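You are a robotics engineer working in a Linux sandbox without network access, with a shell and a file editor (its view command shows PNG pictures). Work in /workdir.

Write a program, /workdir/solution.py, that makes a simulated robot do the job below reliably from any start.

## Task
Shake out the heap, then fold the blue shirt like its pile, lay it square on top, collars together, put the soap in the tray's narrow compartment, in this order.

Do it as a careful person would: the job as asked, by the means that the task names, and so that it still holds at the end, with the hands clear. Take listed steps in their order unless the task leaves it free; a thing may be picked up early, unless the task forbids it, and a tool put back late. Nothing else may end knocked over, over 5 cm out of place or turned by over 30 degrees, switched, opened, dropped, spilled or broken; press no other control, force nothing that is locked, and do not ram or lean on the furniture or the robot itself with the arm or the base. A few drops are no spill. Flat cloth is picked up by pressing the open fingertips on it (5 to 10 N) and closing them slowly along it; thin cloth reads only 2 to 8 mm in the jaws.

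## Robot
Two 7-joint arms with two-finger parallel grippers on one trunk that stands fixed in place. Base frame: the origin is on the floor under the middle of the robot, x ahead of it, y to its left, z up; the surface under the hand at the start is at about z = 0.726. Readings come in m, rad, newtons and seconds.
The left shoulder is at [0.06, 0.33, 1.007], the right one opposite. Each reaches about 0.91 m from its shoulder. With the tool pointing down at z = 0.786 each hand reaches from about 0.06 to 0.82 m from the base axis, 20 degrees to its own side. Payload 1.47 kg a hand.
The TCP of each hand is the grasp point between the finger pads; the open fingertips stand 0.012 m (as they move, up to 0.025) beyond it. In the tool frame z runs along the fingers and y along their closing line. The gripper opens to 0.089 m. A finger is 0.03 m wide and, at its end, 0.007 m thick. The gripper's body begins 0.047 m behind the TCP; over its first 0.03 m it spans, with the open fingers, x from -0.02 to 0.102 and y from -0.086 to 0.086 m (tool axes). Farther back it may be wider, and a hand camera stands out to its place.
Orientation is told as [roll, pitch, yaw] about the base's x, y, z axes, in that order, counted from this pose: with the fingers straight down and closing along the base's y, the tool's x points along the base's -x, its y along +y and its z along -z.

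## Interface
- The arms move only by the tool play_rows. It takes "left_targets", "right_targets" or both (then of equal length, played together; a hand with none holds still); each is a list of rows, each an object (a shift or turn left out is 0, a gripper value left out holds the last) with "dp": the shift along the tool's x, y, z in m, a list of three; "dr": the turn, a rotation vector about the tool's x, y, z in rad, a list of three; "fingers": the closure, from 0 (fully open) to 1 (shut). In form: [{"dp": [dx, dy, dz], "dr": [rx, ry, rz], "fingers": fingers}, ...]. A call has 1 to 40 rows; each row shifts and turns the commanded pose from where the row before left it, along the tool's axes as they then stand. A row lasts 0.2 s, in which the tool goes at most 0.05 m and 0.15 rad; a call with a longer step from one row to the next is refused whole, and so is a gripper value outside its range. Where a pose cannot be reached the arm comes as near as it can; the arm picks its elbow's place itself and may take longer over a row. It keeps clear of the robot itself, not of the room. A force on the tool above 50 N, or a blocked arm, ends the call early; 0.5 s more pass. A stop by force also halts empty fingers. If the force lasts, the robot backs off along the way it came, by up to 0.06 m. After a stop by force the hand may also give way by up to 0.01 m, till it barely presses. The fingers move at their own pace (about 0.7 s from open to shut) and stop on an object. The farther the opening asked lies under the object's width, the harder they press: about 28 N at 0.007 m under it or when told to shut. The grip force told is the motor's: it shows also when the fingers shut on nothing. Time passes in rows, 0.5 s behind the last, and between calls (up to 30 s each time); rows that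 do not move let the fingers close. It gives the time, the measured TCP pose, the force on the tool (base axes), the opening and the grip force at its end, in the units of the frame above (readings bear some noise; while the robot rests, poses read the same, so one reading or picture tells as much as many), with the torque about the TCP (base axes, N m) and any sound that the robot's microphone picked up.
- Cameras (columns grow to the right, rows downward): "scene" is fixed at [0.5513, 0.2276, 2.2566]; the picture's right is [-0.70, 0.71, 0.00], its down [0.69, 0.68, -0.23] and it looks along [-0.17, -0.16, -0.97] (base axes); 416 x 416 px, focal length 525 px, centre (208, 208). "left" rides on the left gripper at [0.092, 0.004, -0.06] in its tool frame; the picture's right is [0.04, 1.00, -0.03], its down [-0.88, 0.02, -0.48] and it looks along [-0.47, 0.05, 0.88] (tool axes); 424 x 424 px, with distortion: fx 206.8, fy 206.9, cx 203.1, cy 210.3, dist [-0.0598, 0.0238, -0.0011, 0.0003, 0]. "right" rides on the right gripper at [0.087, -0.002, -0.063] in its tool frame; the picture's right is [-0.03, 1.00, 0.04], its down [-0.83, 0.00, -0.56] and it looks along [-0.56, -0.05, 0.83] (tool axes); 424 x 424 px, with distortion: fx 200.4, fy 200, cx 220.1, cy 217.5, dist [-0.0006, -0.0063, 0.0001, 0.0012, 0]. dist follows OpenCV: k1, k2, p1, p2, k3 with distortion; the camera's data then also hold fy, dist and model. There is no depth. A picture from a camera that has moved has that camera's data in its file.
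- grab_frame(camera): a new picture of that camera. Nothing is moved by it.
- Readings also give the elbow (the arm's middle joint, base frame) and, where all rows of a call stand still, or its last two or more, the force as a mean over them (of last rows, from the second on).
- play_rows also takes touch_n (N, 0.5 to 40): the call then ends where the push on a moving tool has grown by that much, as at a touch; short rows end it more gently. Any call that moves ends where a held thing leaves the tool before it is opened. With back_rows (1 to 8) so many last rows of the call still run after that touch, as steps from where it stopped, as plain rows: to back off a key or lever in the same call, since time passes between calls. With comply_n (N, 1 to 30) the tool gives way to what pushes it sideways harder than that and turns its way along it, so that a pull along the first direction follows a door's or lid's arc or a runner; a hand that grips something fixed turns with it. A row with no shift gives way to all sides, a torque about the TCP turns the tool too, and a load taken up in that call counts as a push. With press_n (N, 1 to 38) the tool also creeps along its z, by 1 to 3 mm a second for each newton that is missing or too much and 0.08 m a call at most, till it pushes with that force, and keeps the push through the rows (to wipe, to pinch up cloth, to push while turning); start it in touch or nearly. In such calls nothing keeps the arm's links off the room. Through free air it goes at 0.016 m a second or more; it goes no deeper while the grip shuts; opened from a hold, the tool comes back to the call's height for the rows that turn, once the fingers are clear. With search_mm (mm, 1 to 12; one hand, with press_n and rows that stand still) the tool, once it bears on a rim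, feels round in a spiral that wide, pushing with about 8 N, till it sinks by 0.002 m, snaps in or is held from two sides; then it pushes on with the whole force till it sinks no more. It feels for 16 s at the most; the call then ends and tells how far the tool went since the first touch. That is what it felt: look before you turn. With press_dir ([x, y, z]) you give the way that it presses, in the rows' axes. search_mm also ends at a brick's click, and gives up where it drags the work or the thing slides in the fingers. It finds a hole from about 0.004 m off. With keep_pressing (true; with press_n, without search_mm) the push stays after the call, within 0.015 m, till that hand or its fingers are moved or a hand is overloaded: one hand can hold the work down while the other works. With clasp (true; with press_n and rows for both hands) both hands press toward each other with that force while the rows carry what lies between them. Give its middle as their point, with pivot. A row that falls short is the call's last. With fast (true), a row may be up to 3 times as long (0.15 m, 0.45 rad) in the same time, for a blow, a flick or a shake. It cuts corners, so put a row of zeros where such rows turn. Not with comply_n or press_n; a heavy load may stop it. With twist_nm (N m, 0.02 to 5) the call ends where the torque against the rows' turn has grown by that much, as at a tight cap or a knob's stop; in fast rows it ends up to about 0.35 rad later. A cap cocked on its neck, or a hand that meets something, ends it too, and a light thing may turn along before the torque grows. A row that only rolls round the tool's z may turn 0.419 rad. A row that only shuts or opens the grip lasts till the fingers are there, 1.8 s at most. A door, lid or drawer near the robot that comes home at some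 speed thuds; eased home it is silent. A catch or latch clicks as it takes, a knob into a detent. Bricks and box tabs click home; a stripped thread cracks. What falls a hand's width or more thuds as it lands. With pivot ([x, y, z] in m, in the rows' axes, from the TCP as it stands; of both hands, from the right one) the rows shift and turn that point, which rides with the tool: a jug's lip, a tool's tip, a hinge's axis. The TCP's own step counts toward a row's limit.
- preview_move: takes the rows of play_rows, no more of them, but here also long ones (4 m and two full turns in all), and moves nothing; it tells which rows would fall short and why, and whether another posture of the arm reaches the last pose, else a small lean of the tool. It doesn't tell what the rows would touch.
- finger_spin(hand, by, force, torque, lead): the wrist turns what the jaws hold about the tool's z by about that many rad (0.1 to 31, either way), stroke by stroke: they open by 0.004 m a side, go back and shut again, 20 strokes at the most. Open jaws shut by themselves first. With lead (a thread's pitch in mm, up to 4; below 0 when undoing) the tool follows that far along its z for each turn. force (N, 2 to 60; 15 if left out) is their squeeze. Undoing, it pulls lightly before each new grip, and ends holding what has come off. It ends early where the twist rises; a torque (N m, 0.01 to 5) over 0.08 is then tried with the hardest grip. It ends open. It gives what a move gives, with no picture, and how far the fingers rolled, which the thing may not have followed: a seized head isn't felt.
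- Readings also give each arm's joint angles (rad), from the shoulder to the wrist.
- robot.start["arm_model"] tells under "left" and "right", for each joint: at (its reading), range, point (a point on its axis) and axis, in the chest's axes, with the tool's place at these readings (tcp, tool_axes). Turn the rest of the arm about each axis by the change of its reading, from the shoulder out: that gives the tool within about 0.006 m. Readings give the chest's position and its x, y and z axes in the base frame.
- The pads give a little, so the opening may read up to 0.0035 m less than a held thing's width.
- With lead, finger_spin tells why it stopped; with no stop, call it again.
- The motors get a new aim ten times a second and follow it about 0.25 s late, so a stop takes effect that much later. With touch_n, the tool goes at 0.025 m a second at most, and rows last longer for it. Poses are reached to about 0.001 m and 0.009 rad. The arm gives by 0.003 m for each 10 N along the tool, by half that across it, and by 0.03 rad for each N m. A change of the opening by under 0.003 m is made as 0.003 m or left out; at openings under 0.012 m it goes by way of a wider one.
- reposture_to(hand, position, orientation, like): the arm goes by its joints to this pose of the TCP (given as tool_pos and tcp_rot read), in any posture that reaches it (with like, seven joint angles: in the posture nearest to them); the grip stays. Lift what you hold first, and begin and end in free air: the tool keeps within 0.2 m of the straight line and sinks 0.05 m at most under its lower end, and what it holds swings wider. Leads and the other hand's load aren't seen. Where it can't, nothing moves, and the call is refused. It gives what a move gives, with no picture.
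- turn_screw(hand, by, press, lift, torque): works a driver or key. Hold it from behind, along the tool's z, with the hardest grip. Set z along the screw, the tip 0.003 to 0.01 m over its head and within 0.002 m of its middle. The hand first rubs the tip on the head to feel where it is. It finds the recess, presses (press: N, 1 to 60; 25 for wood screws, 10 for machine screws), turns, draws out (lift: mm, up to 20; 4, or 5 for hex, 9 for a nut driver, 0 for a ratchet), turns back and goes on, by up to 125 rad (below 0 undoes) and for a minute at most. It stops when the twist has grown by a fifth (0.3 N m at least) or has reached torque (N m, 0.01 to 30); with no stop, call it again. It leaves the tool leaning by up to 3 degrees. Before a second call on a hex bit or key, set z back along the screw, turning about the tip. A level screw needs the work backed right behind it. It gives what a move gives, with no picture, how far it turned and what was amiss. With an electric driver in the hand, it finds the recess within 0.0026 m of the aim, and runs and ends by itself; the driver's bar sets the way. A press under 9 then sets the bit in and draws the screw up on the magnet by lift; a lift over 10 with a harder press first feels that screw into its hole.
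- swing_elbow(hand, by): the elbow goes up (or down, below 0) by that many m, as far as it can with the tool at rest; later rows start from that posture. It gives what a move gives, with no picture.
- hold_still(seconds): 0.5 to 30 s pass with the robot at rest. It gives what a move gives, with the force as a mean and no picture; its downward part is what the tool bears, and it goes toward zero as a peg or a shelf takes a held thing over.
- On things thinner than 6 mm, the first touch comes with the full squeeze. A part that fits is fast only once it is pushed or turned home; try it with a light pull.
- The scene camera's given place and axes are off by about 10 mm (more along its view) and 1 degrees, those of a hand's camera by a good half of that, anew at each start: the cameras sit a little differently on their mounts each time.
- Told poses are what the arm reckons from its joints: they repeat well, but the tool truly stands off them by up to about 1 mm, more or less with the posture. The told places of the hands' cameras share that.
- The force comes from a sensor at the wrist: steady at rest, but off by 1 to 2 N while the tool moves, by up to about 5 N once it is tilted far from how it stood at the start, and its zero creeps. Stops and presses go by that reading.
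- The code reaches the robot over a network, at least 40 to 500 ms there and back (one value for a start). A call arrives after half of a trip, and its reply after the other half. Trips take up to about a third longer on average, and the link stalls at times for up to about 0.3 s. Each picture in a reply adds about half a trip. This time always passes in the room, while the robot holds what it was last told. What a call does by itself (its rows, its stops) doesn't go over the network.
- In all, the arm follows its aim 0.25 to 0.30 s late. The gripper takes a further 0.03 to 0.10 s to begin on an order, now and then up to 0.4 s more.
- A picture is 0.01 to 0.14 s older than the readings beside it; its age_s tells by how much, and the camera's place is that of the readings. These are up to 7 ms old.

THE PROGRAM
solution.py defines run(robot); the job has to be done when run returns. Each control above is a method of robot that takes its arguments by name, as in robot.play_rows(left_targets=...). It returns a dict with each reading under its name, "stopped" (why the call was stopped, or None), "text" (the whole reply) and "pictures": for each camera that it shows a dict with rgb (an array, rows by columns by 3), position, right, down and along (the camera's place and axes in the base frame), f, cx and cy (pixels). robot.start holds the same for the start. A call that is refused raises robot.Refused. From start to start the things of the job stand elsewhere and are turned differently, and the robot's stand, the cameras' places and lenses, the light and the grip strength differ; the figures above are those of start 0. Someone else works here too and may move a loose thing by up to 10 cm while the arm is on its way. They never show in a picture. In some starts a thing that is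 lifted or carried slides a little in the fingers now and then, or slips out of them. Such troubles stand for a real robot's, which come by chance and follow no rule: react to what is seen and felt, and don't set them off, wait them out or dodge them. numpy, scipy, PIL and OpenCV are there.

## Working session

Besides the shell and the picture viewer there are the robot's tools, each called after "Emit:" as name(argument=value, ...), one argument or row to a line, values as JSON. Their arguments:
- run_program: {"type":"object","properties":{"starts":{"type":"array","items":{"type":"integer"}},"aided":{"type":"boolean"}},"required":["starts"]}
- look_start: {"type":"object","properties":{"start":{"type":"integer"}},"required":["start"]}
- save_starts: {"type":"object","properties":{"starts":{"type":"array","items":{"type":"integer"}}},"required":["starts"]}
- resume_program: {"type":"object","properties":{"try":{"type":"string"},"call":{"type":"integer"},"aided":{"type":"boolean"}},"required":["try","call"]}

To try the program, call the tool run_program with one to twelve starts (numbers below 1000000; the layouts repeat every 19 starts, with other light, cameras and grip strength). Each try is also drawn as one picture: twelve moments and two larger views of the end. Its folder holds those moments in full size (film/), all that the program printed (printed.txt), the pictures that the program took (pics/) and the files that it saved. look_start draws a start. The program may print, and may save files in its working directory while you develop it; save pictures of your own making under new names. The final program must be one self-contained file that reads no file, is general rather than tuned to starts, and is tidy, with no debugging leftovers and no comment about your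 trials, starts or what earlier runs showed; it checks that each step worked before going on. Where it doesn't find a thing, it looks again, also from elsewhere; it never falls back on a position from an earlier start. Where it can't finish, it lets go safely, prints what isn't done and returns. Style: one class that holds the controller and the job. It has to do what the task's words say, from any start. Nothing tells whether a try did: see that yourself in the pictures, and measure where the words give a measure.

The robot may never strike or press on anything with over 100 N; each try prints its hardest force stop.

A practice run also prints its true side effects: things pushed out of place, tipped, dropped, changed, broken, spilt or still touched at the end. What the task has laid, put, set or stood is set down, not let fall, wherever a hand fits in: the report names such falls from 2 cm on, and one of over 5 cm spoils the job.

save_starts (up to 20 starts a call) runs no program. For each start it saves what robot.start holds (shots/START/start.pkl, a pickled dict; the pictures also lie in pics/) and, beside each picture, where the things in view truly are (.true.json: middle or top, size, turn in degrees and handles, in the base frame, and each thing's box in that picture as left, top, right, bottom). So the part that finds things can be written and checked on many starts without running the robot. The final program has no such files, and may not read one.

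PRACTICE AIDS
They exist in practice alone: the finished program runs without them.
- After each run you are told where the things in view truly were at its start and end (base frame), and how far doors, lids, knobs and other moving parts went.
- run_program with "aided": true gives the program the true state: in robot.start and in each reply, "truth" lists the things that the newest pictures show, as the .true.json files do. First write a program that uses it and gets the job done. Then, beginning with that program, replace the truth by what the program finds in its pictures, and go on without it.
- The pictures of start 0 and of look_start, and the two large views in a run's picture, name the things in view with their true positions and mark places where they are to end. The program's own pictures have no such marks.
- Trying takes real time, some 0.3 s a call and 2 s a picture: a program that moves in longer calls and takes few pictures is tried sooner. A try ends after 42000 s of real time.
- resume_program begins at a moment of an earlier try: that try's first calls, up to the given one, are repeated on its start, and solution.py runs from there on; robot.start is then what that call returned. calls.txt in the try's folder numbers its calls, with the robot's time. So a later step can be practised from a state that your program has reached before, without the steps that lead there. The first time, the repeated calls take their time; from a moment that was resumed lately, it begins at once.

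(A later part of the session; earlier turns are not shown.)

```bash
cd /workdir; cat dev/mock.py dev/kin.py; cat dbg/survey.py dbg/mix.py dbg/zoom.py dbg/util.py
```

```text
"""kinematics-only stand-in: replays the pictures/truth of a saved start; reports reach, joint and elbow trouble"""
import sys,os,json,pickle,importlib.util,numpy as np
sys.path.insert(0,'/workdir/dev')
from fitik import *
TOLD=np.diag([-1.,1,-1])
def segdist(a,b,c,d):
    t=np.linspace(0,1,9)[:,None]; return np.linalg.norm((a+(b-a)*t)[:,None]-(c+(d-c)*t)[None],axis=-1).min()
class Mock:
    class Refused(Exception): pass
    def __init__(s,i):
        s.start=pickle.load(open(f'/workdir/shots/{i}/start.pkl','rb')); s.i=i
        s.truth=sum([json.load(open(f'/workdir/shots/{i}/pics/000_{c}.true.json'))['things'] for c in ('scene','left','right')],[])
        n=[t for t in s.truth if 'narrow' in t['name']][0]; a=np.radians(n['yaw']+90); s.a=a; s.zt=n['top'][2]-.004
        s.tray=np.array(n['top'][:2])+.65*n['size'][0]*np.array([np.cos(a),np.sin(a)])
        s.truth.append(dict(name='orange van tray',centre=[*s.tray,s.zt+.009],yaw=n['yaw'],size=[n['size'][0]*1.032,n['size'][0]*1.58],foot_top_z=[s.zt]))
        s.start['truth']=s.truth
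        s.q={h:np.array(s.start[h+'_joint angles']) for h in M}; s.w={h:.089 for h in M}; s.t=0; s.n=0; s.warn={}
    def flag(s,k,v):
        s.warn[(s.n,k)]=max(s.warn.get((s.n,k),-9),round(float(v),3))
    def links(s,h):
        p,R,P,A=fk(h,s.q[h]); z=R[:,2]
        return [(P[0],P[3],.06),(P[3],P[4],.055),(P[4],P[6]-z*.1,.055),(P[6]-z*.1,P[6],.045),(p-z*.1-R[:,1]*.03,p-z*.1+R[:,1]*.03,.04),(p-z*.06,p-z*.06+R[:,0]*.09,.018),(p-z*.05,p+z*.01,.015)]
    def check(s):
        L={h:s.links(h) for h in M}
        v=np.array([-np.sin(s.a),np.cos(s.a)])
        for a,b,r in L['left'][1:]:
            for p in (a,b):
                d=(p[:2]-s.tray)@v+r-1.02
                if d>0: s.flag('wall',d)
        d=min(segdist(a,b,c,e)-r-q for a,b,r in L['left'][1:] for c,e,q in L['right'][1:])
        if d<.02: s.flag('arms',-d)
        for h in M:
            rg=np.array(M[h]['range']); m=np.minimum(s.q[h]-rg[:,0],rg[:,1]-s.q[h])
            if m.min()<.06: s.flag(h[0]+'lim%d'%(m.argmin()+1),-m.min())
            sh=L[h][0][0]; d=min(segdist(a,b,sh,sh-[0,0,.27])-r-.065 for a,b,r in L[h][2:])
            if d<.02: s.flag(h[0]+'base',-d)
    def reply(s,text=''):
        r=dict(stopped=None,text=text,t=round(s.t,1),pictures={})
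        for h in M:
            p,R,P,A=fk(h,s.q[h])
            r.update({h+'_tool_pos':p.tolist(),h+'_tcp_rot':Rot.from_matrix(R@TOLD).as_euler('xyz').tolist(),h+'_wrist_force':[0,0,0],h+'_torque':[0,0,0],h+'_gripper_width':s.w[h],h+'_joint angles':s.q[h].tolist(),h+'_elbow':P[3].tolist(),h+'_finger_force':0})
        d=np.linalg.norm(np.array(r['left_tool_pos'])-r['right_tool_pos']); f=max(0,d-.44)*100
        r['left_wrist_force'][1]=-f; r['right_wrist_force'][1]=f
        return r
    def play_rows(s,fast=False,**k):
        s.n+=1; hs=[h for h in M if h+'_targets' in k]; cur={h:fk(h,s.q[h])[:2] for h in hs}; text=''
        assert 1<=len(k[hs[0]+'_targets'])<=40 and not (fast and 'press_n' in k)
        for i in range(len(k[hs[0]+'_targets'])):
            dt=.2
            for h in hs:
                row=k[h+'_targets'][i]; p,R=cur[h]; dp=np.array(row['dp']); dr=np.array(row['dr']); q0=s.q[h]
                assert np.linalg.norm(dp)<=(.15 if fast else .05) and np.linalg.norm(dr)<=(.45 if fast else .15),(dp,dr)
                for u in (.33,.66,1):
                    cur[h]=p+R@dp*u,R@Rot.from_rotvec(dr*u).as_matrix(); s.q[h]=ik(h,s.q[h],*cur[h])
                e=np.linalg.norm(fk(h,s.q[h])[0]-cur[h][0])
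                if e>.003: s.flag(h[0]+'short',e)
                if abs(s.q[h]-q0).max()>.7: s.flag(h[0]+'whip',abs(s.q[h]-q0).max())
                dt=max(dt,abs(s.q[h]-q0).max()/1.3)
                if 'fingers' in row:
                    assert 0<=row['fingers']<=1; s.w[h]=max(.003,.089*(1-row['fingers']))
            s.t+=dt; s.check()
        s.t+=1
        return s.reply(text)
    def reposture_to(s,hand,position,orientation,like):
        s.n+=1; s.q[hand]=ik(hand,np.array(like),np.array(position),Rot.from_euler('xyz',orientation).as_matrix()@TOLD,it=50); s.t+=3; s.check()
        e=np.linalg.norm(fk(hand,s.q[hand])[0]-position)
        if e>.003: s.flag('repost',e)
        return s.reply()
    def hold_still(s,seconds): s.n+=1; s.t+=seconds; return s.reply()
    def grab_frame(s,camera):
        s.n+=1; return dict(pictures={camera:s.start['pictures']['scene']},truth=s.truth,text='',stopped=None)
def load(path='/workdir/solution.py'):
    sp=importlib.util.spec_from_file_location('sol',path); m=importlib.util.module_from_spec(sp); sp.loader.exec_module(m); return m
if __name__=='__main__':
    os.makedirs('/tmp/mock',exist_ok=True); os.chdir('/tmp/mock'); m=load()
    for i in sys.argv[1:]:
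        r=Mock(int(i)); m.run(r); print(i,'t=%.0f'%r.t,' '.join(f'{n}:{k}={v}' for (n,k),v in r.warn.items()))
        t=open('log.txt').read()
        if 'Traceback' in t: print(t[t.index('Traceback'):])
import numpy as np, pickle
from scipy.spatial.transform import Rotation as Rot
np.set_printoptions(precision=4, suppress=True, linewidth=200)
M=pickle.load(open('/workdir/shots/0/start.pkl','rb'))['arm_model']
CH=np.array([0,0,1.007])
def rod(a,t):
    K=np.array([[0,-a[2],a[1]],[a[2],0,-a[0]],[-a[1],a[0],0]]); return np.eye(3)+np.sin(t)*K+(1-np.cos(t))*K@K
def fk(h,q):
    m=M[h]; R=np.eye(3); t=np.zeros(3); P=[];A=[]
    for i in range(7):
        a=np.array(m['axis'][i]); a/=np.linalg.norm(a); p=np.array(m['point'][i])
        P.append(R@p+t+CH); A.append(R@a)
        Ri=rod(a,q[i]-m['at'][i]); t=R@(p-Ri@p)+t; R=R@Ri
    return R@np.array(m['tcp'])+t+CH, R@np.array(m['tool_axes']).T, np.array(P), np.array(A)
if __name__=='__main__':
    for h in M:
        for x in fk(h,np.zeros(7)): print(x)
    for j4 in [0,0.2,0.4,0.6,1,2,3,3.15]:
        P=fk('right',[0,0,0,j4,0,0,0])[2]; print(j4,np.linalg.norm(P[4]-P[0]),P[4]-P[0])
import pickle,glob,sys,numpy as np,cv2
sys.path.insert(0,'/workdir/dbg')
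from util import *
def load(i):
    d=glob.glob(f'/workdir/runs/01[23]_start{i}')[0]
    h=pickle.load(open(d+'/hist.pkl','rb'))
    st=pickle.load(open(f'/workdir/shots/{i}/start.pkl','rb'))
    pics=[(c,st['pictures'][c]) for c in ('left','right')]; truth={}
    for n,k,r,f in h:
        if n=='grab_frame':
            pics.append((k['camera'],r['pictures'][k['camera']]))
            for t in r.get('truth') or []:
                m=t['name']
                if m!='folded blue shirt' or m not in truth or t['centre'][2]>truth[m]['centre'][2]-.005: truth[m]=t
    return st,pics,truth
if __name__=='__main__':
    i=int(sys.argv[1]); st,pics,truth=load(i)
    for t in truth.values(): print(t)
    print({k:v for k,v in pics[2][1].items() if k!='rgb'})
    ims=[p['rgb'][...,::-1] for c,p in pics]
    cv2.imwrite('/workdir/dbg/t.png',np.vstack([np.hstack(ims[0::2]),np.hstack(ims[1::2])]))
def frame(truth):
    n=truth["tray's narrow compartment"]; a=np.radians(n['yaw']+90); R=np.array([[np.cos(a),-np.sin(a)],[np.sin(a),np.cos(a)]])
    t=truth.get('orange van tray') or dict(centre=np.array(n['top'][:2])+.65*n['size'][0]*R[:,0],size=[n['size'][0]*1.032,n['size'][0]*1.58])
    o=np.array(t['centre'][:2])+R@[-.29,t['size'][0]/2+.26]
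    return np.r_[o,n['top'][2]-.004],a,(lambda p:(np.array(p[:2])-o)@R),t
import sys,glob,cv2,numpy as np,os
# mix.py cols size file-globs (relative to runs/)
cols=int(sys.argv[1]); S=int(sys.argv[2]); ims=[]
for a in sys.argv[3:]:
    a,_,sl=a.partition(':')
    fs=sorted(glob.glob('/workdir/runs/'+a))
    if sl: fs=eval(f'fs[{sl}]'); fs=[fs] if isinstance(fs,str) else fs
    for f in fs:
        im=cv2.imread(f); im=cv2.resize(im,(S,S*im.shape[0]//im.shape[1]),interpolation=cv2.INTER_CUBIC if S>im.shape[1] else cv2.INTER_AREA)
        cv2.putText(im,f.split('/')[3][9:]+':'+os.path.basename(f)[:5],(3,15),0,0.5,(0,255,255),1); ims.append(im)
H=max(i.shape[0] for i in ims); ims=[np.pad(i,((0,H-i.shape[0]),(0,0),(0,0))) for i in ims]
while len(ims)%cols: ims.append(ims[0]*0)
cv2.imwrite('/workdir/dbg/t.png',np.vstack([np.hstack(ims[i:i+cols]) for i in range(0,len(ims),cols)]))
import pickle,sys,numpy as np,cv2,glob
sys.path.insert(0,'/workdir/dev')
from a_head import project
# zoom.py run:call:h:u0:v0:half ...
ims=[]
for a in sys.argv[1:]:
    run,n,h,u0,v0,half=a.split(':'); h,u0,v0,half=map(float,(h,u0,v0,half))
    name,k,r,f=pickle.load(open(glob.glob(f'/workdir/runs/{run}*/hist.pkl')[0],'rb'))[int(n)-1]
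    p=list(r['pictures'].values())[0]; c,s=np.cos(f['turn']),np.sin(f['turn']); g=np.linspace(half,-half,600)
    U,V=np.meshgrid(u0+g,v0+g,indexing='ij')
    P=np.stack([c*U-s*V,s*U+c*V,U*0+h],-1)+f['origin']
    im=cv2.remap(p['rgb'][...,::-1].copy(),project(p,P).astype(np.float32),None,cv2.INTER_CUBIC)
    im=np.clip((im-im[200:400,200:400].mean())*1.8+130,0,255).astype(np.uint8)
    for x in np.arange(-3,4)*.1:
        for y in np.arange(-3,4)*.1: cv2.circle(im,(int(300+300*x/half),int(300+300*y/half)),2,(0,0,255),-1)
    ims.append(im)
while len(ims)%3: ims.append(ims[0]*0)
cv2.imwrite('/workdir/dbg/t.png',np.vstack([np.hstack(ims[i:i+3]) for i in range(0,len(ims),3)]))
import numpy as np, cv2, json, pickle
def project(p,P):
    P=np.asarray(P,float)-np.asarray(p['position'])
    z=P@np.asarray(p['along']); x=P@np.asarray(p['right'])/z; y=P@np.asarray(p['down'])/z
    if 'dist' in p:
        k1,k2,p1,p2,k3=p['dist']; r=x*x+y*y; g=1+k1*r+k2*r*r+k3*r**3
        bad=r>2.6
        x,y=x*g+2*p1*x*y+p2*(r+2*x*x), y*g+p1*(r+2*y*y)+2*p2*x*y
        x=np.where(bad,1e3,x)
    x=np.where(z<=0,1e3,x)
    return np.stack([p['cx']+p['f']*x,p['cy']+p.get('fy',p['f'])*y],-1)
def top(p,z,x0=0.15,x1=1.35,y0=-0.8,y1=0.8,res=0.002):
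    xs=np.arange(x1,x0,-res); ys=np.arange(y1,y0,-res)
    X,Y=np.meshgrid(xs,ys,indexing='ij')
    uv=project(p,np.stack([X,Y,np.full_like(X,z)],-1)).astype(np.float32)
    return cv2.remap(p['rgb'],uv[...,0]-.5,uv[...,1]-.5,cv2.INTER_CUBIC)
def grid(im,x0=0.15,x1=1.35,y0=-0.8,y1=0.8,res=0.002):
    im=im.copy()
    for x in np.arange(np.ceil(x0*10)/10,x1,0.1):
        r=int((x1-x)/res); cv2.putText(im,'%.1f'%x,(0,r),0,0.4,(255,255,0))
        for y in np.arange(np.ceil(y0*10)/10,y1,0.1):
            c=int((y1-y)/res); cv2.circle(im,(c,r),1,(255,255,0),-1)
    for y in np.arange(np.ceil(y0*10)/10,y1,0.1):
        cv2.putText(im,'%.1f'%y,(int((y1-y)/res)-10,12),0,0.4,(255,255,0))
    return im
def loadpic(path):
    p=json.load(open(path.replace('.png','.json'))); p['rgb']=cv2.imread(path)[...,::-1].copy(); return p
```

```bash
cd /workdir; cat sim/cloth.py sim/lab.py sim/t6.py sim/gen.py
```

```text
"""two-ply shirt, small-step PBD, bench frame (u, v, h)"""
import os; os.environ.setdefault('OPENBLAS_NUM_THREADS', '1')
import numpy as np, cv2
from scipy.spatial import Delaunay, cKDTree
from jit import jit, alloc
cv2.setNumThreads(1)
def mesh(d=.0241):
    def line(a, b): a, b = np.array(a), np.array(b); n = max(1, round(np.linalg.norm(b-a)/d)); return list(a+(b-a)*np.arange(n)[:, None]/n)
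    H, A, CL, CU, HN = (.241, 0), (.241, .392), (.292, .380), (.368, .503), (.073, .668)
    P, T, ply, idx = [], [], [], {}
    for side in (0, 1):
        neck = [HN, (.064, .642), (.048, .618), (.026, .603), (0, .598)] if side == 0 else [HN, (.049, .657), (.025, .651), (0, .649)]
        parts = [(line((0, 0), H), 0), (line(H, A), 1), (line(A, CL), 1), (line(CL, CU), 0), (line(CU, HN), 1), (neck, 0)]
        B = np.array(sum([p for p, s in parts], [])); seam = sum([[s or (i == 0 and k > 0) for i in range(len(p))] for k, (p, s) in enumerate(parts)], [])
        full = np.r_[B, B[-2:0:-1]*[-1, 1]].astype(np.float32)
        G = [(x, y) for x in np.arange(0, .4, .241/round(.241/d)) for y in np.arange(0, .7, .392/round(.392/d)) if cv2.pointPolygonTest(full, (x, y), True) > .5*d]
        Q = np.r_[B, G]; seam += [0]*len(G); jit_ = np.random.RandomState(side).randn(*Q.shape)*1e-6
        tri = [t for t in Delaunay(Q+jit_).simplices if cv2.pointPolygonTest(full, tuple(Q[t].mean(0)), True) > 1e-3 and Q[t, 0].max() > 1e-3]
        for m in (1, -1):
            ids = []
            for q, s in zip(Q*[m, 1], seam):
                k = (round(q[0], 4)+0., round(q[1], 4), 2 if s else side)
                if k not in idx: idx[k] = len(P); P.append(q); ply.append(k[2])
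                ids.append(idx[k])
            T += [np.array(ids)[t][::m*(1-2*side)] for t in tri if not (side and all(seam[i] for i in t))]
    P, T, ply = np.array(P), np.array(T), np.array(ply)
    def split(i):
        if len(i) <= 8: return list(i)
        Z = np.c_[P[i], (ply[i] == 1)*9]; i = i[np.argsort(Z[:, np.ptp(Z, axis=0).argmax()]+1e-3*Z.sum(1), kind='stable')]; n = (len(i)+15)//16*8
        return split(i[:n])+split(i[n:])
    o = np.array(split(np.arange(len(P)))); return P[o], np.argsort(o)[T], ply[o]
UV, TRI, PLY = mesh(float(os.environ.get('MESH', .0241))); N = len(UV); NT = len(TRI)
ed = {}
for t in TRI:
    for i in range(3): ed.setdefault(tuple(sorted((t[i], t[i-1]))), []).append(t[i-2])
rs = np.random.RandomState(0); EDG = np.array(list(ed))[rs.permutation(len(ed))]; NE = len(EDG)
BND = np.array([[*e, *o] for e, o in ed.items() if len(o) == 2 and not (PLY[e[0]] == 2 and PLY[e[1]] == 2)]); BND = BND[rs.permutation(len(BND))]; NB = len(BND)
def A(a, dt=np.float32): a = np.asarray(a); b = alloc(a.shape, dt); b[:] = a; return b
X, XP, V, W, NRM, PINV, DX = [alloc((N+8, 4)) for _ in range(7)]
E = A(EDG, np.int32); EP = alloc((NE, 4)); B = A(BND, np.int32); BW = alloc((NB, 8)); T = A(np.c_[TRI, TRI[:, 0]], np.int32)
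MC = 200000; CI = alloc((MC, 8), np.int32); CW = alloc((MC, 8)); CN = alloc((MC, 4)); NC = alloc(8, np.int32); ACT = alloc(MC, np.int32)
PAR = alloc(32); DT, TH, MUT, MUC, DAMP, AIR, HOR = range(7)
# every vertex owns up to 3 edges and 2 triangles
from scipy.sparse import csr_matrix; from scipy.sparse.csgraph import maximum_bipartite_matching
def own(prims, k):
    r = np.repeat(np.arange(len(prims)), prims.shape[1]*k); c = (prims[:, :, None]*k+np.arange(k)).ravel()
    m = maximum_bipartite_matching(csr_matrix((np.ones(len(r)), (r, c)), shape=(len(prims), N*k)), 'column'); m = np.where(m < 0, prims[:, 0], m//k)
    o = np.argsort(m, kind='stable'); return o, A(np.searchsorted(m[o], np.arange(N+9)), np.int32)
o, ES = own(EDG, 3); E2 = A(EDG[o], np.int32); o, TS = own(TRI, 2); T2 = A(T[o], np.int32)
NG = (N+7)//8
VL, VH, KL, KH = [alloc((N+8, 4)) for _ in range(4)]; KL[:] = 9; KH[:] = -9
EL, EH = alloc((NE, 4)), alloc((NE, 4)); TL, TU = alloc((NT, 4)), alloc((NT, 4)); GL, GH = alloc((NG, 4)), alloc((NG, 4))
BOX = alloc((8, 4, 4)); CAP = alloc((8, 4, 4)); UP = (0., 0., 1., 0.); FLAT = (1., 1., 0., 0.)
def vt():
    p = X[a]; q = X[b]; e0 = X[c]-q; e1 = X[d]-q; r = p-q
    d00 = dot(e0, e0); d01 = dot(e0, e1); d11 = dot(e1, e1); r0 = dot(r, e0); r1 = dot(r, e1); den = rcp(d00*d11-d01*d01+1e-14)
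    s = (d11*r0-d01*r1)*den; t = (d00*r1-d01*r0)*den
    if s+t > 1:
        q = e1-e0; t = sat(dot(r-e0, q)*rcp(dot(q, q)+1e-12)); s = 1-t
    elif s < 0: t = sat(r1*rcp(d11+1e-12)); s = 0.
    elif t < 0: s = sat(r0*rcp(d00+1e-12)); t = 0.
    n = r-s*e0-t*e1; w0 = 1.; w1 = s+t-1; w2 = -s; w3 = -t
def ee():
    p = X[a]; q = X[c]; e0 = X[b]-p; e1 = X[d]-q; r = p-q
    d00 = dot(e0, e0); d01 = dot(e0, e1); d11 = dot(e1, e1); r0 = dot(r, e0); r1 = dot(r, e1)
    s = sat((d01*r1-r0*d11)*rcp(d00*d11-d01*d01+1e-14)); t = sat((d01*s+r1)*rcp(d11+1e-12)); s = sat((d01*t-r0)*rcp(d00+1e-12))
    n = r+s*e0-t*e1; w0 = 1-s; w1 = s; w2 = t-1; w3 = -t
def keep():
    p = V[a]*w0+V[b]*w1+V[c]*w2+V[d]*w3; q = PAR[TH]+.0006+PAR[HOR]*sqrt(dot(p, p))
    if dot(n, n) < q*q and k < MC:
        CI[k, 0] = a; CI[k, 1] = b; CI[k, 2] = c; CI[k, 3] = d; CI[k, 4] = kind; CN[k] = n; k += 1
def broad():
    m = X[0]*0
    for i in range(N): m += V[i]
    m = m*(1./N)
    for i in range(N):
        p = X[i]; q = p+(V[i]-m)*PAR[HOR]; r = PAR[TH]*.5+.0003; VL[i] = min(p, q)-r; VH[i] = max(p, q)+r
    for i in range(N):
        p = VL[i]; q = VH[i]
        for j in range(ES[i], ES[i+1]):
            a = E2[j, 0]; b = E2[j, 1]; r = min(VL[a], VL[b]); EL[j] = r; p = min(p, r); r = max(VH[a], VH[b]); EH[j] = r; q = max(q, r)
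        for j in range(TS[i], TS[i+1]):
            a = T2[j, 0]; b = T2[j, 1]; c = T2[j, 2]; r = min(min(VL[a], VL[b]), VL[c]); TL[j] = r; p = min(p, r); r = max(max(VH[a], VH[b]), VH[c]); TU[j] = r; q = max(q, r)
        KL[i] = p; KH[i] = q
    for g in range(NG):
        p = KL[g*8]; q = KH[g*8]
        for i in range(g*8, g*8+8): p = min(p, KL[i]); q = max(q, KH[i])
        GL[g] = p; GH[g] = q
    k = 0
    for g in range(NG):
        for h in range(g, NG):
            if anyneg(min(GH[g]-GL[h], GH[h]-GL[g])): continue
            for i in range(g*8, g*8+8):
                p = KL[i]; q = KH[i]
                if anyneg(min(q-GL[h], GH[h]-p)): continue
                for j in range(h*8, h*8+8):
                    if j > i and not anyneg(min(q-KL[j], KH[j]-p)) and k < MC: ACT[k] = i; ACT[k+1] = j; k += 2
    ACT[k] = -1
def narrow():
    k = 0
    for g in range(MC):
        i = ACT[g*2]; j = ACT[g*2+1]
        if i < 0: break
        kind = 0
        for h in range(2):
            a = i; i = j; j = a
            for f in range(TS[i], TS[i+1]):
                if anyneg(min(VH[a]-TL[f], TU[f]-VL[a])): continue
                b = T2[f, 0]; c = T2[f, 1]; d = T2[f, 2]
                if a == b or a == c or a == d: continue
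                vt(); keep()
        kind = 1
        for e in range(ES[i], ES[i+1]):
            lo = EL[e]; hi = EH[e]
            if anyneg(min(hi-KL[j], KH[j]-lo)): continue
            a = E2[e, 0]; b = E2[e, 1]
            for f in range(ES[j], ES[j+1]):
                if anyneg(min(hi-EL[f], EH[f]-lo)): continue
                c = E2[f, 0]; d = E2[f, 1]
                if a == c or a == d or b == c or b == d: continue
                ee()
                if w0*w1*w2*w3 > 1e-5: keep()
    NC[0] = k
def refresh():
    j = 0
    for k in range(NC[0]):
        a = CI[k, 0]; b = CI[k, 1]; c = CI[k, 2]; d = CI[k, 3]
        if CI[k, 4] == 0: vt()
        else: ee()
        n = n*rsqrt(dot(n, n)+1e-14)
        if dot(n, CN[k]) < 0: n = -n
        CN[k] = n; CW[k, 0] = w0; CW[k, 1] = w1; CW[k, 2] = w2; CW[k, 3] = w3
        q = w0*w0*W[a]+w1*w1*W[b]+w2*w2*W[c]+w3*w3*W[d]; CW[k, 4] = rcp(max(q, .25))
        if q > .01: ACT[j] = k; j += 1
    NC[1] = j
    for i in range(N): NRM[i] = 0.
    for f in range(NT):
        a = T[f, 0]; b = T[f, 1]; c = T[f, 2]; p = X[a]; n = cross(X[b]-p, X[c]-p); NRM[a] += n; NRM[b] += n; NRM[c] += n
    for i in range(N): n = NRM[i]; NRM[i] = n*rsqrt(dot(n, n)+1e-14)
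def step():
    dt = PAR[DT]
    for i in range(N):
        v = V[i]; n = NRM[i]; s = dot(v, n); w0 = W[i]
        v = (v-(v*PAR[DAMP]+UP*9.81+n*(s*abs(s)*PAR[AIR]))*dt)*w0+PINV[i]*(1-w0); p = X[i]; XP[i] = p; X[i] = p+v*dt
    for k in range(NB):
        a = B[k, 0]; b = B[k, 1]; c = B[k, 2]; d = B[k, 3]; w0 = BW[k, 0]; w1 = BW[k, 1]; w2 = BW[k, 2]; w3 = BW[k, 3]
        xa = X[a]; xb = X[b]; xc = X[c]; xd = X[d]; n = (xa*w0+xb*w1+(xc*w2+xd*w3))*BW[k, 4]
        X[a] = xa-n*(w0*W[a]); X[b] = xb-n*(w1*W[b]); X[c] = xc-n*(w2*W[c]); X[d] = xd-n*(w3*W[d])
    for k in range(NE):
        a = E[k, 0]; b = E[k, 1]; xa = X[a]; xb = X[b]; n = xb-xa; s = dot(n, n); t = rsqrt(s+1e-12); n = n*t; s = s*t-EP[k, 0]
        n = n*(max(s*EP[k, 1], s*EP[k, 2])+dot(V[b]-V[a], n)*EP[k, 3]); X[a] = xa+n*W[a]; X[b] = xb-n*W[b]
    for j in range(NC[1]):
        k = ACT[j]; a = CI[k, 0]; b = CI[k, 1]; c = CI[k, 2]; d = CI[k, 3]; w0 = CW[k, 0]; w1 = CW[k, 1]; w2 = CW[k, 2]; w3 = CW[k, 3]
        xa = X[a]; xb = X[b]; xc = X[c]; xd = X[d]; n = CN[k]; p = xa*w0+xb*w1+(xc*w2+xd*w3); s = PAR[TH]-dot(p, n)
        if s > 0:
            p = p-(XP[a]*w0+XP[b]*w1+(XP[c]*w2+XP[d]*w3)); t = dot(p, n); s = max(min(s, s*.12-t*.7), 0.); p = p-n*t
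            n = (n*s-p*min(PAR[MUC]*s*rsqrt(dot(p, p)+1e-20), 1.))*CW[k, 4]
            X[a] = xa+n*(w0*W[a]); X[b] = xb+n*(w1*W[b]); X[c] = xc+n*(w2*W[c]); X[d] = xd+n*(w3*W[d])
    for i in range(N):
        xa = X[i]
        if W[i] > .5:
            for j in range(NC[2]):
                r = xa-BOX[j, 0]; q = BOX[j, 3]
                if lz(r) < lz(q)+PAR[TH]:
                    p = r-BOX[j, 1]*max(min(dot(r, BOX[j, 1]), lx(q)), -lx(q))-BOX[j, 2]*max(min(dot(r, BOX[j, 2]), ly(q)), -ly(q)); p = p*FLAT; t = sqrt(dot(p, p))
                    n = UP+p*rcp(t+.003); n = n*rsqrt(dot(n, n)); s = (lz(q)+PAR[TH]*.5-t-lz(r))*lz(n)
                    if s > 0 and t < .06 and s < .02:
                        p = xa-XP[i]; t = dot(p, n); s = max(min(s, 1e-4-t), 0.); p = p-n*t; xa = xa+n*s-p*min(BOX[j, 3, 3]*s*rsqrt(dot(p, p)+1e-20), 1.)
            xa = xa*(1., 1., 1., 0.); X[i] = xa
        V[i] = (xa-XP[i])/dt
ONE3 = (1., 1., 1., 0.)
import ast, jit as J
_v = J.C.val; J.C.val = lambda s, n: tuple(e.value for e in n.elts) if isinstance(n, ast.Tuple) else _v(s, n)
def steps():
    for it in range(NC[3]): step()
broad_, narrow_, refresh_, steps_ = jit(broad), jit(narrow), jit(refresh), jit(steps)
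# z-buffer seen from above, on the program's map
RU, RV = 460, 730; ZB = alloc(RU*RV); FB = alloc((RU*RV, 4)); ATT = alloc((N+8, 4)); IB = alloc(RU*RV, np.int32)
@jit
def raster():
    for f in range(NT):
        a = T[f, 0]; b = T[f, 1]; c = T[f, 2]; p = DX[a]; e0 = DX[b]-p; e1 = DX[c]-p
        lo = max(min(min(p, DX[b]), DX[c])+.999, 0.); hi = min(max(max(p, DX[b]), DX[c])+1, (460., 730., 0., 0.)); den = 1/(lx(e0)*ly(e1)-ly(e0)*lx(e1)+1e-9)
        i1 = int(lx(hi)); j1 = int(ly(hi))
        for i in range(int(lx(lo)), i1):
            for j in range(int(ly(lo)), j1):
                x = float(i)-lx(p); y = float(j)-ly(p); s = (x*ly(e1)-y*lx(e1))*den; t = (y*lx(e0)-x*ly(e0))*den
                if min(min(s, t), 1-s-t) > -.001:
                    z = lz(p+e0*s+e1*t); k = i*RV+j
                    if z > ZB[k]: ZB[k] = z; FB[k] = ATT[a]*(1-s-t)+ATT[b]*s+ATT[c]*t; IB[k] = f
DEFAULT = dict(dt=.0005, th=.003, mut=.5, muc=.5, damp=.8, air=2., k=100., shear=.2, comp=.02, bend=2e-6, mass=.13)
class Cloth:
    def __init__(s, **par):
        s.set(**par); s.flat()
    def set(s, **par):
        s.p = p = {**DEFAULT, **getattr(s, 'p', {}), **par}; m = p['mass']/N; h2 = p['dt']**2/m
        PAR[:7] = p['dt'], p['th'], p['mut'], p['muc'], p['damp'], p['air'], .008; NC[3] = round(.004/p['dt'])
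        e = UV[EDG[:, 0]]-UV[EDG[:, 1]]; L = np.linalg.norm(e, axis=1); dg = (2*e[:, 0]*e[:, 1]/L**2)**2
        edge = np.array([len(ed[tuple(x)]) == 1 or (PLY[x] == 2).all() for x in EDG])
        s.k = k = p['k']*np.where(edge, 1, p['shear']**dg); s.L = L
        EP[:] = np.c_[L, k*h2, np.minimum(k, p['k']*p['comp'])*h2, .03*p['dt']+0*L]
        for i, b in enumerate(BND):
            w = np.linalg.svd(np.c_[UV[b], np.ones(4)].T)[2][-1]; e = UV[b[1]]-UV[b[0]]; l = np.linalg.norm(e); hs = abs((UV[b[2:]]-UV[b[0]])@[e[1], -e[0]])/l
            w = w/w[2]/hs[0]; kb = p['bend']*l/(hs.sum()/2)*(w@w); BW[i, :4] = w/np.linalg.norm(w); BW[i, 4] = kb*h2/(1+kb*h2)
        s.boxes([])
    def boxes(s, extra):
        bs = [((.37, -.015), 0, (.4, .6), 0, s.p['mut'])]+list(extra); NC[2] = len(bs)
        for j, (c, a, half, top, mu) in enumerate(bs): BOX[j] = [*c, 0, 0], [np.cos(a), np.sin(a), 0, 0], [-np.sin(a), np.cos(a), 0, 0], [*half, top, mu]
    def flat(s, at=(.25, -.2), ang=np.pi/2, up=1):
        ey = np.array([np.cos(ang), np.sin(ang)]); ex = np.array([ey[1], -ey[0]])*up
        X[:N, :2] = at+UV[:, :1]*ex+UV[:, 1:]*ey; X[:N, 2] = s.p['th']*(1.2+up*np.array([.6, -.6, 0])[PLY]); V[:] = 0; W[:] = 1; s.grips = {}; s.t = 0
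    def save(s): return X.copy(), V.copy(), W.copy(), {h: dict(g) for h, g in s.grips.items()}
    def load(s, st): X[:], V[:], W[:] = st[:3]; s.grips = {h: dict(g) for h, g in st[3].items()}
    def run(s, dur, goals={}):
        """goals: hand -> (tip place, 3x3 axes or None), reached linearly"""
        n = max(1, round(dur/.008)); PINV[:] = 0
        for h, g in s.grips.items():
            p, R = goals.get(h, (g['p'], None)); R = g['R'] if R is None else R; g['p'], g['R'] = np.array(p, float), R
            PINV[g['i'], :3] = (p+g['o']@R.T-X[g['i'], :3])/(n*.008)
        for _ in range(n): broad_(); narrow_(); refresh_(); steps_(); refresh_(); steps_()
        s.t += n*.008
    def pinch(s, h, at, R, gap=.04, top_only=False, floor=-1):
        """pin what lies between the jaws"""
        x = X[:N, :3]; at = np.array(at, float); ey = R[:2, 1]/np.linalg.norm(R[:2, 1]); d = x[:, :2]-at[:2]
        e = np.maximum(abs(d@ey)/(gap/2), abs(d@[ey[1], -ey[0]])/.016); i = np.nonzero((e < 1) & (W[:N, 0] > 0) & (x[:, 2] < at[2]+.06) & (x[:, 2] > floor))[0]
        if top_only and len(i):
            k = i[x[i, 2].argmax()]; i = i[(np.linalg.norm(UV[i]-UV[k], axis=1) < .06) & ((PLY[i] == PLY[k]) | (PLY[i] == 2) | (PLY[k] == 2) | (top_only == 2))]
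        if not len(i): return False
        o = x[i]-at; a = o[:, :2]@ey; o[:, :2] -= .2*a[:, None]*ey
        s.grips[h] = dict(i=i, o=o@R, p=at, R=R); W[i] = 0; return True
    def release(s, h):
        if h in s.grips: W[s.grips.pop(h)['i']] = 1
    def force(s, h):
        if h not in s.grips: return np.zeros(3)
        m = np.zeros(N); m[s.grips[h]['i']] = 1; sg = m[EDG[:, 0]]-m[EDG[:, 1]]; k = sg != 0; d = (X[EDG[k, 1]]-X[EDG[k, 0]])[:, :3]; l = np.linalg.norm(d, axis=1)
        return (sg[k]*s.k[k]*np.maximum(l-s.L[k], 0)/l)@d
    def crossings(s):
        x = X[:N, :3].astype(float); pr = cKDTree(x[EDG].mean(1)).sparse_distance_matrix(cKDTree(x[TRI].mean(1)), .035, output_type='ndarray'); e, t = EDG[pr['i']], TRI[pr['j']]
        k = ~(e[:, :, None] == t[:, None]).any((1, 2)); e, t = e[k], t[k]; M = np.stack([x[e[:, 0]]-x[e[:, 1]], x[t[:, 1]]-x[t[:, 0]], x[t[:, 2]]-x[t[:, 0]]], -1)+1e-9*np.eye(3)
        w = np.linalg.solve(M, (x[e[:, 0]]-x[t[:, 0]])[..., None])[..., 0]; return int(((w > 0).all(1) & (w[:, 0] < 1) & (w[:, 1]+w[:, 2] < 1)).sum())
    def view(s, att=None, eye=None):
        x = X[:N, :3].copy()
        if eye is not None: x[:, :2] = eye[:2]+(x[:, :2]-eye[:2])*((eye[2]-.003)/np.maximum(eye[2]-x[:, 2:], .05))
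        DX[:N, :3] = np.c_[(.8-x[:, 0])/.002, (.7-x[:, 1])/.002, x[:, 2]]; ATT[:N] = np.c_[UV, PLY == 0, PLY == 1] if att is None else att; ZB[:] = -1; raster()
        return ZB.reshape(RU, RV).copy(), FB.reshape(RU, RV, 4).copy()
    def image(s, label='', eye=None):
        z, a = s.view(eye=eye); m = z > -1; front = a[..., 2] > a[..., 3]; im = np.zeros((RU, RV, 3))+[150, 160, 175]; z0 = np.zeros_like(z)
        for j in range(1, NC[2]):
            q = BOX[j, 0, :2]+np.array([[1, 1], [1, -1], [-1, -1], [-1, 1]])*BOX[j, 3, :2]@BOX[j, 1:3, :2]; q = np.int32(([.8, .7]-q)[:, ::-1]/.002)
            cv2.fillPoly(im, [q], (60, 130, 220)); cv2.fillPoly(z0, [q], float(BOX[j, 3, 2]))
        im[m] = [190, 125, 105]; im[m & front] = [200, 150, 105]; im[m & (np.hypot(a[..., 0], (a[..., 1]-.668)*np.where(front, 1, 2.2)) < .098)] = [120, 60, 60]
        im[m & (a[..., 1] < .012)] = [90, 90, 200]; im[m & (abs(a[..., 0]) > .243)] *= [.8, 1.15, 1]
        z = np.where(m, np.maximum(z, 0), z0); g = np.gradient(cv2.GaussianBlur(z, (0, 0), 1), .002); im *= np.clip(1+.35*(g[0]*.5+g[1])+40*np.minimum(z-cv2.GaussianBlur(z, (0, 0), 3), 0), .4, 1.4)[..., None]
        im = np.clip(im, 0, 255).astype(np.uint8); im[0::50, 0::50] = 0; im[1::50, 0::50] = 0; im = im[70:440, 50:600].copy(); cv2.putText(im, f'{label} x{s.crossings()}', (3, 16), 0, .6, (0, 0, 0), 1); return im
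    def side(s, axis=0, label=''):
        keep = X.copy(); X[:, 0], X[:, 1], X[:, 2] = keep[:, 2]-.04, keep[:, axis]-.15*(axis == 0), (.7-keep[:, 1-axis]); n = NC[2]; NC[2] = 1; im = s.image(label); X[:] = keep; NC[2] = n; return im
def sheet(ims, cols=4, width=1900, path='/workdir/dbg/t.png'):
    ims = list(ims)
    while len(ims) % cols: ims.append(ims[0]*0)
    im = np.vstack([np.hstack(ims[i:i+cols]) for i in range(0, len(ims), cols)]); k = min(1, width/im.shape[1]); cv2.imwrite(path, cv2.resize(im, None, fx=k, fy=k, interpolation=cv2.INTER_AREA))
from cloth import *
import time, pickle
np.set_printoptions(precision=3, suppress=True, linewidth=200)
HANDS = ('left', 'right'); SIDE = dict(left=1, right=-1)
def Rz(y): return np.array([[np.cos(y), np.sin(y), 0], [np.sin(y), -np.cos(y), 0], [0, 0, -1.]])
class Lab(Cloth):
    def grab(s, g, gap=.045, top=()):
        ok = [s.pinch(h, [*p, .002], Rz(y), gap, h in top) for h, (p, y) in g.items()]; s.run(.25); return all(ok)
    def go(s, *legs, speed=.5, rest=.5):
        hs = list(s.grips); path = [np.array([s.grips[h]['p'] for h in hs])]
        for leg in legs:
            a = path[-1]; b = np.array([leg.get(h, a[i]) for i, h in enumerate(hs)], float)
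            n = 5*max(leg.get('rows', 1), int(np.ceil(np.linalg.norm(b-a, axis=1).max()/(.198*leg.get('speed', speed)))))
            path += list(a+(b-a)*(np.arange(1, n+1)/n)[:, None, None])
        p = q = path[0]
        for t in path+[path[-1]]*round(rest/.04):
            q = q+.4*(t-q); p = p+.4*(q-p); s.run(.04, {h: (p[i], None) for i, h in enumerate(hs)})
    def drop(s):
        for h in HANDS: s.release(h)
        s.run(.4)
    def tension(s): return (s.force('right')-s.force('left'))[1]/2
    def at(s, x, y): d = np.linalg.norm(UV-[x, y], axis=1); i = np.argsort(d)[:10]; return np.linalg.lstsq(np.c_[UV[i]-[x, y], np.ones(10)], X[i, :3], rcond=None)[0][2]
    def pts(s): z = s.view()[0]; return [.8, .7]-np.argwhere(z > -1)*.002
    def edge(s, axis, at): p = s.pts(); p = p[abs(p[:, 1-axis]-at) < .004][:, axis]; return p.min(), p.max()
    def two(s, ul, ur, yl=-np.pi/2, yr=np.pi/2, inset=.028, **k):
        q, p = np.array([ul, s.edge(1, ul)[1]-inset]), np.array([ur, s.edge(1, ur)[0]+inset]); s.grab({'left': (q, yl), 'right': (p, yr)}, **k); return np.linalg.norm(q-p), (q+p)[1]/2
    def hang(s, sp, D, m, lim=.62):
        s.go({h: s.grips[h]['p']+[0, -SIDE[h]*.015, .2] for h in HANDS}, P(.25, sp, D+.05, m), rest=.8)
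        while s.tension() < 1.2 and sp < lim: sp += .025; s.go(P(.25, sp, D+.05, m))
        return sp
    def lay(s, sp, D, m, u):
        far = min(u+D, .5); s.go(P(far, sp, D+.03, m, speed=.3), P(far, sp, D-.03, m, speed=.15), P(u+.2, sp, .2, m), P(u, sp, .015, m, speed=.25), speed=.35)
def P(u, s, z, m=0., **k): return {**{h: [u, m+SIDE[h]*s/2, z] for h in HANDS}, **k}
from multiprocessing import Pool
def under(c, label=''):
    k = X.copy(); X[:, 2] = .09-X[:, 2]; n = NC[2]; NC[2] = 1; im = c.image(label); X[:] = k; NC[2] = n; return im
def section(c, im, xs=(0,), k=1):
    for x, col in zip(xs, [(0, 0, 0), (0, 0, 255)]):
        i = np.nonzero((abs(UV[:, 0]-x) < .012) & (PLY == 1))[0]; i = i[np.argsort(UV[i, 1])]
        cv2.polylines(im, [np.int32(np.c_[(.6-X[i, 1])/.002, 100-k*X[i, 2]/.002])], False, col, 1, cv2.LINE_AA)
    return im
def pile(c, u, vf, mu=.6):
    """tray turned, its left rim at vf"""
    c.boxes([((u, vf-.26), 0, (.155, .25), .016, .4), ((u, vf-.035-.2), 0, (.14, .17), .043, mu)]); return vf-.035-.372
def score(c):
    z = c.view()[0]; m = z > -1; p = c.pts(); lo, hi = p[:, 1].min(), p[:, 1].max(); sides = np.array([c.edge(0, v) for v in np.linspace(lo+.03, hi-.06, 12)])
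    a, b = np.median(sides, 0); inner = cv2.erode(m.astype(np.uint8), np.ones((25, 25))) > 0
    return f'{(b-a)*100:.0f}/{np.ptp(p[:,0])*100:.0f}x{(hi-lo)*100:.0f} r{z[inner].std()*1000:.0f}'
def crop(c, im):
    j = int((.6-c.pts()[:, 1].mean())/.002); j = min(max(j, 135), 415); return im[:290, j-135:j+135].copy()
def shot(c, label, below=False):
    im = crop(c, under(c) if below else section(c, c.image())); im[:20] = 200; cv2.putText(im, f'{label} {score(c)} x{c.crossings()}', (3, 15), 0, .5, (0, 0, 0), 1); return im
def strip(c, m=.2, taper=.02):
    c.boxes([]); c.flat((.2, -.2)); c.run(.2); s, _ = c.two(.335, .335-taper); s = c.hang(s+.02, .5, m)
    T = lambda u, z, d=0, **k: {'left': [u, m+s/2, z], 'right': [u+d, m-s/2, z], **k}
    c.go(T(.40, .53, 2.5*taper), T(.40, .47, 2.5*taper, speed=.15), T(.06, .23, 2.5*taper), T(.2, .22, taper), T(.32, .12), T(.425, .02, -taper, speed=.15), speed=.3); c.drop()
def across(c, v, top=0, inset=.022):
    a, b = c.edge(0, v); c.pinch('left', [a+inset, v, .002], Rz(0), .04, top); c.pinch('right', [b-inset, v, .002], Rz(0), .04, top); c.run(.2)
    return lambda v, z, w=0: {'left': [a+inset-w, v, z], 'right': [b-inset+w, v, z]}
def drag(c, top=0):
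    p = c.pts(); vf = p[:, 1].min(); e = pile(c, np.mean(c.edge(0, vf+.03)), vf-.015); Q = across(c, vf+.025, top)
    c.go(Q(vf+.025, .06), Q(e+.02, .07), Q(e+.02, .05), speed=.15); c.drop()
from lab import *
def job(a):
    par, seed = a; r = np.random.RandomState(seed); c = Lab(**par); ims = []
    for k in range(3):
        c.boxes([]); c.flat((.28, -.1)); c.run(.2); e = r.randn(4)*.008*(k > 0)
        c.grab({'left': ([.28+.215, .215+e[0]], np.pi/2), 'right': ([.28-.215, .215+e[1]], np.pi/2)}); Q = lambda v, z: {'left': [.5, v, z], 'right': [.06, v, z]}
        c.go(Q(.3, .4), Q(.55, .4), Q(.55, .34), Q(.2, .02), speed=.3); c.drop()
        u = c.at(0, .64)[0]-.13; a, b = c.edge(1, u); b = min(b, c.at(-.13, 0)[1]); c.grab({'left': ([u+e[2], b-.025], np.pi/2), 'right': ([u+e[3], a+.02], np.pi/2)}); s = b-a-.04
        E = pile(c, .25, .1); m = E+.03+s/2; f = .043
        c.go(P(.2, s, .25, .33), P(.2, s, .6, .25), P(.13, s, .58, m), rest=1); c.go(P(.13, s, .47+f, m, speed=.15), P(.48, s, .225+f, m), P(.33, s, .22+f, m), P(.21, s, .12+f, m), P(.135, s, .03+f, m, speed=.15), speed=.3); c.drop(); ims += [shot(c, 'H'), shot(c, '', 1)]
    return ims
r = Pool(2).map(job, list(zip([dict(muc=.8, mut=.4), dict(muc=.6, mut=.5, bend=1e-6), dict(muc=.5, mut=.5, th=.0025, bend=4e-6), dict(muc=.35, mut=.6)], range(4)))); sheet(sum(r, []), 6)
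from lab import *
import sys
def unit(a): return np.array([np.cos(a), np.sin(a)])
def heap(c, r):
    c.boxes([]); c.flat((.3, -.25), up=r.choice([-1, 1])); c.run(.1); i = r.randint(N); c.grab({'left': (X[i, :2], 0)})
    c.go({'left': [.24, .04, .7]}, speed=.7, rest=.8); X[:N, :2] = (X[:N, :2]-[.24, .04])@Rz(r.rand()*7)[:2, :2]*[1, -1]+[.24, .04]; V[:] = 0; g = c.grips['left']; g['o'] = (X[g['i'], :3]-g['p'])@g['R']
    c.go(*[{'left': [*([.24, .04]+r.randn(2)*.04), z]} for z in (.55, .45, .35, .25, .15, .08)], speed=.5, rest=.2); c.drop()
def cycle(c, p, q, yp=0, yq=0, m=.13, H=.7):
    if not c.grab({'left': (p, yp), 'right': (q, yq)}, .04): c.drop(); return None
    d = np.linalg.norm(UV[c.grips['left']['i']][:, None]-UV[c.grips['right']['i']], axis=-1).min(); s = max(d, .1)
    c.go({h: c.grips[h]['p']+[0, 0, .2] for h in HANDS}, P(.25, s, H, m), speed=.6)
    while c.tension() < 1.2 and s < .78: s += .025; c.go(P(.25, s, H, m), rest=.3)
    c.go(P(.25, s, H-.12, m), P(.25, s, H, m), P(.25, s, H-.12, m), P(.25, s, H, m), speed=.7, rest=.2)
    c.go(P(.54, s, .62, m, speed=.4), P(.54, s, .52, m, speed=.3), P(.2, s, .2, m), P(0, s, .015, m, speed=.25), speed=.35, rest=.3); c.drop(); return s
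if __name__ == '__main__':
  os.makedirs('data', exist_ok=True)
  for seed in range(int(sys.argv[1]), 400, 2):
    r = np.random.RandomState(seed); c = Lab(muc=r.uniform(.4, .7), mut=r.uniform(.4, .6), bend=r.uniform(1.5e-6, 4e-6), th=.0035); heap(c, r); rec = [(X.copy(), None, None, c.crossings())]
    for k in range(4):
        pts = c.pts(); pts = pts[pts[:, 0] > -.02]; hull = cv2.approxPolyDP(cv2.convexHull(pts.astype(np.float32)), .02, True)[:, 0]; n = len(hull)
        e = np.roll(hull, -1, 0)-hull; a = np.arctan2(e[:, 1], e[:, 0]); sh = (a-np.roll(a, 1)) % (2*np.pi)
        w = np.linalg.norm(hull[:, None]-hull, axis=-1)**2*sh*sh[:, None]*(np.maximum(hull[:, :1], hull[:, 0]) > .08); i, j = divmod(r.choice(n*n, p=w.ravel()/w.sum()), n); g = []
        for t in sorted([hull[i], hull[j]], key=lambda t: -t[1]): d = t-pts[np.linalg.norm(pts-t, axis=1) < .05].mean(0); y = np.arctan2(d[1], d[0]); g += [t-.028*unit(y)]
        s = cycle(c, *g); rec.append((X.copy(), g, s, c.crossings()))
    pickle.dump(rec, open(f'data/{seed}.pkl', 'wb'))
```

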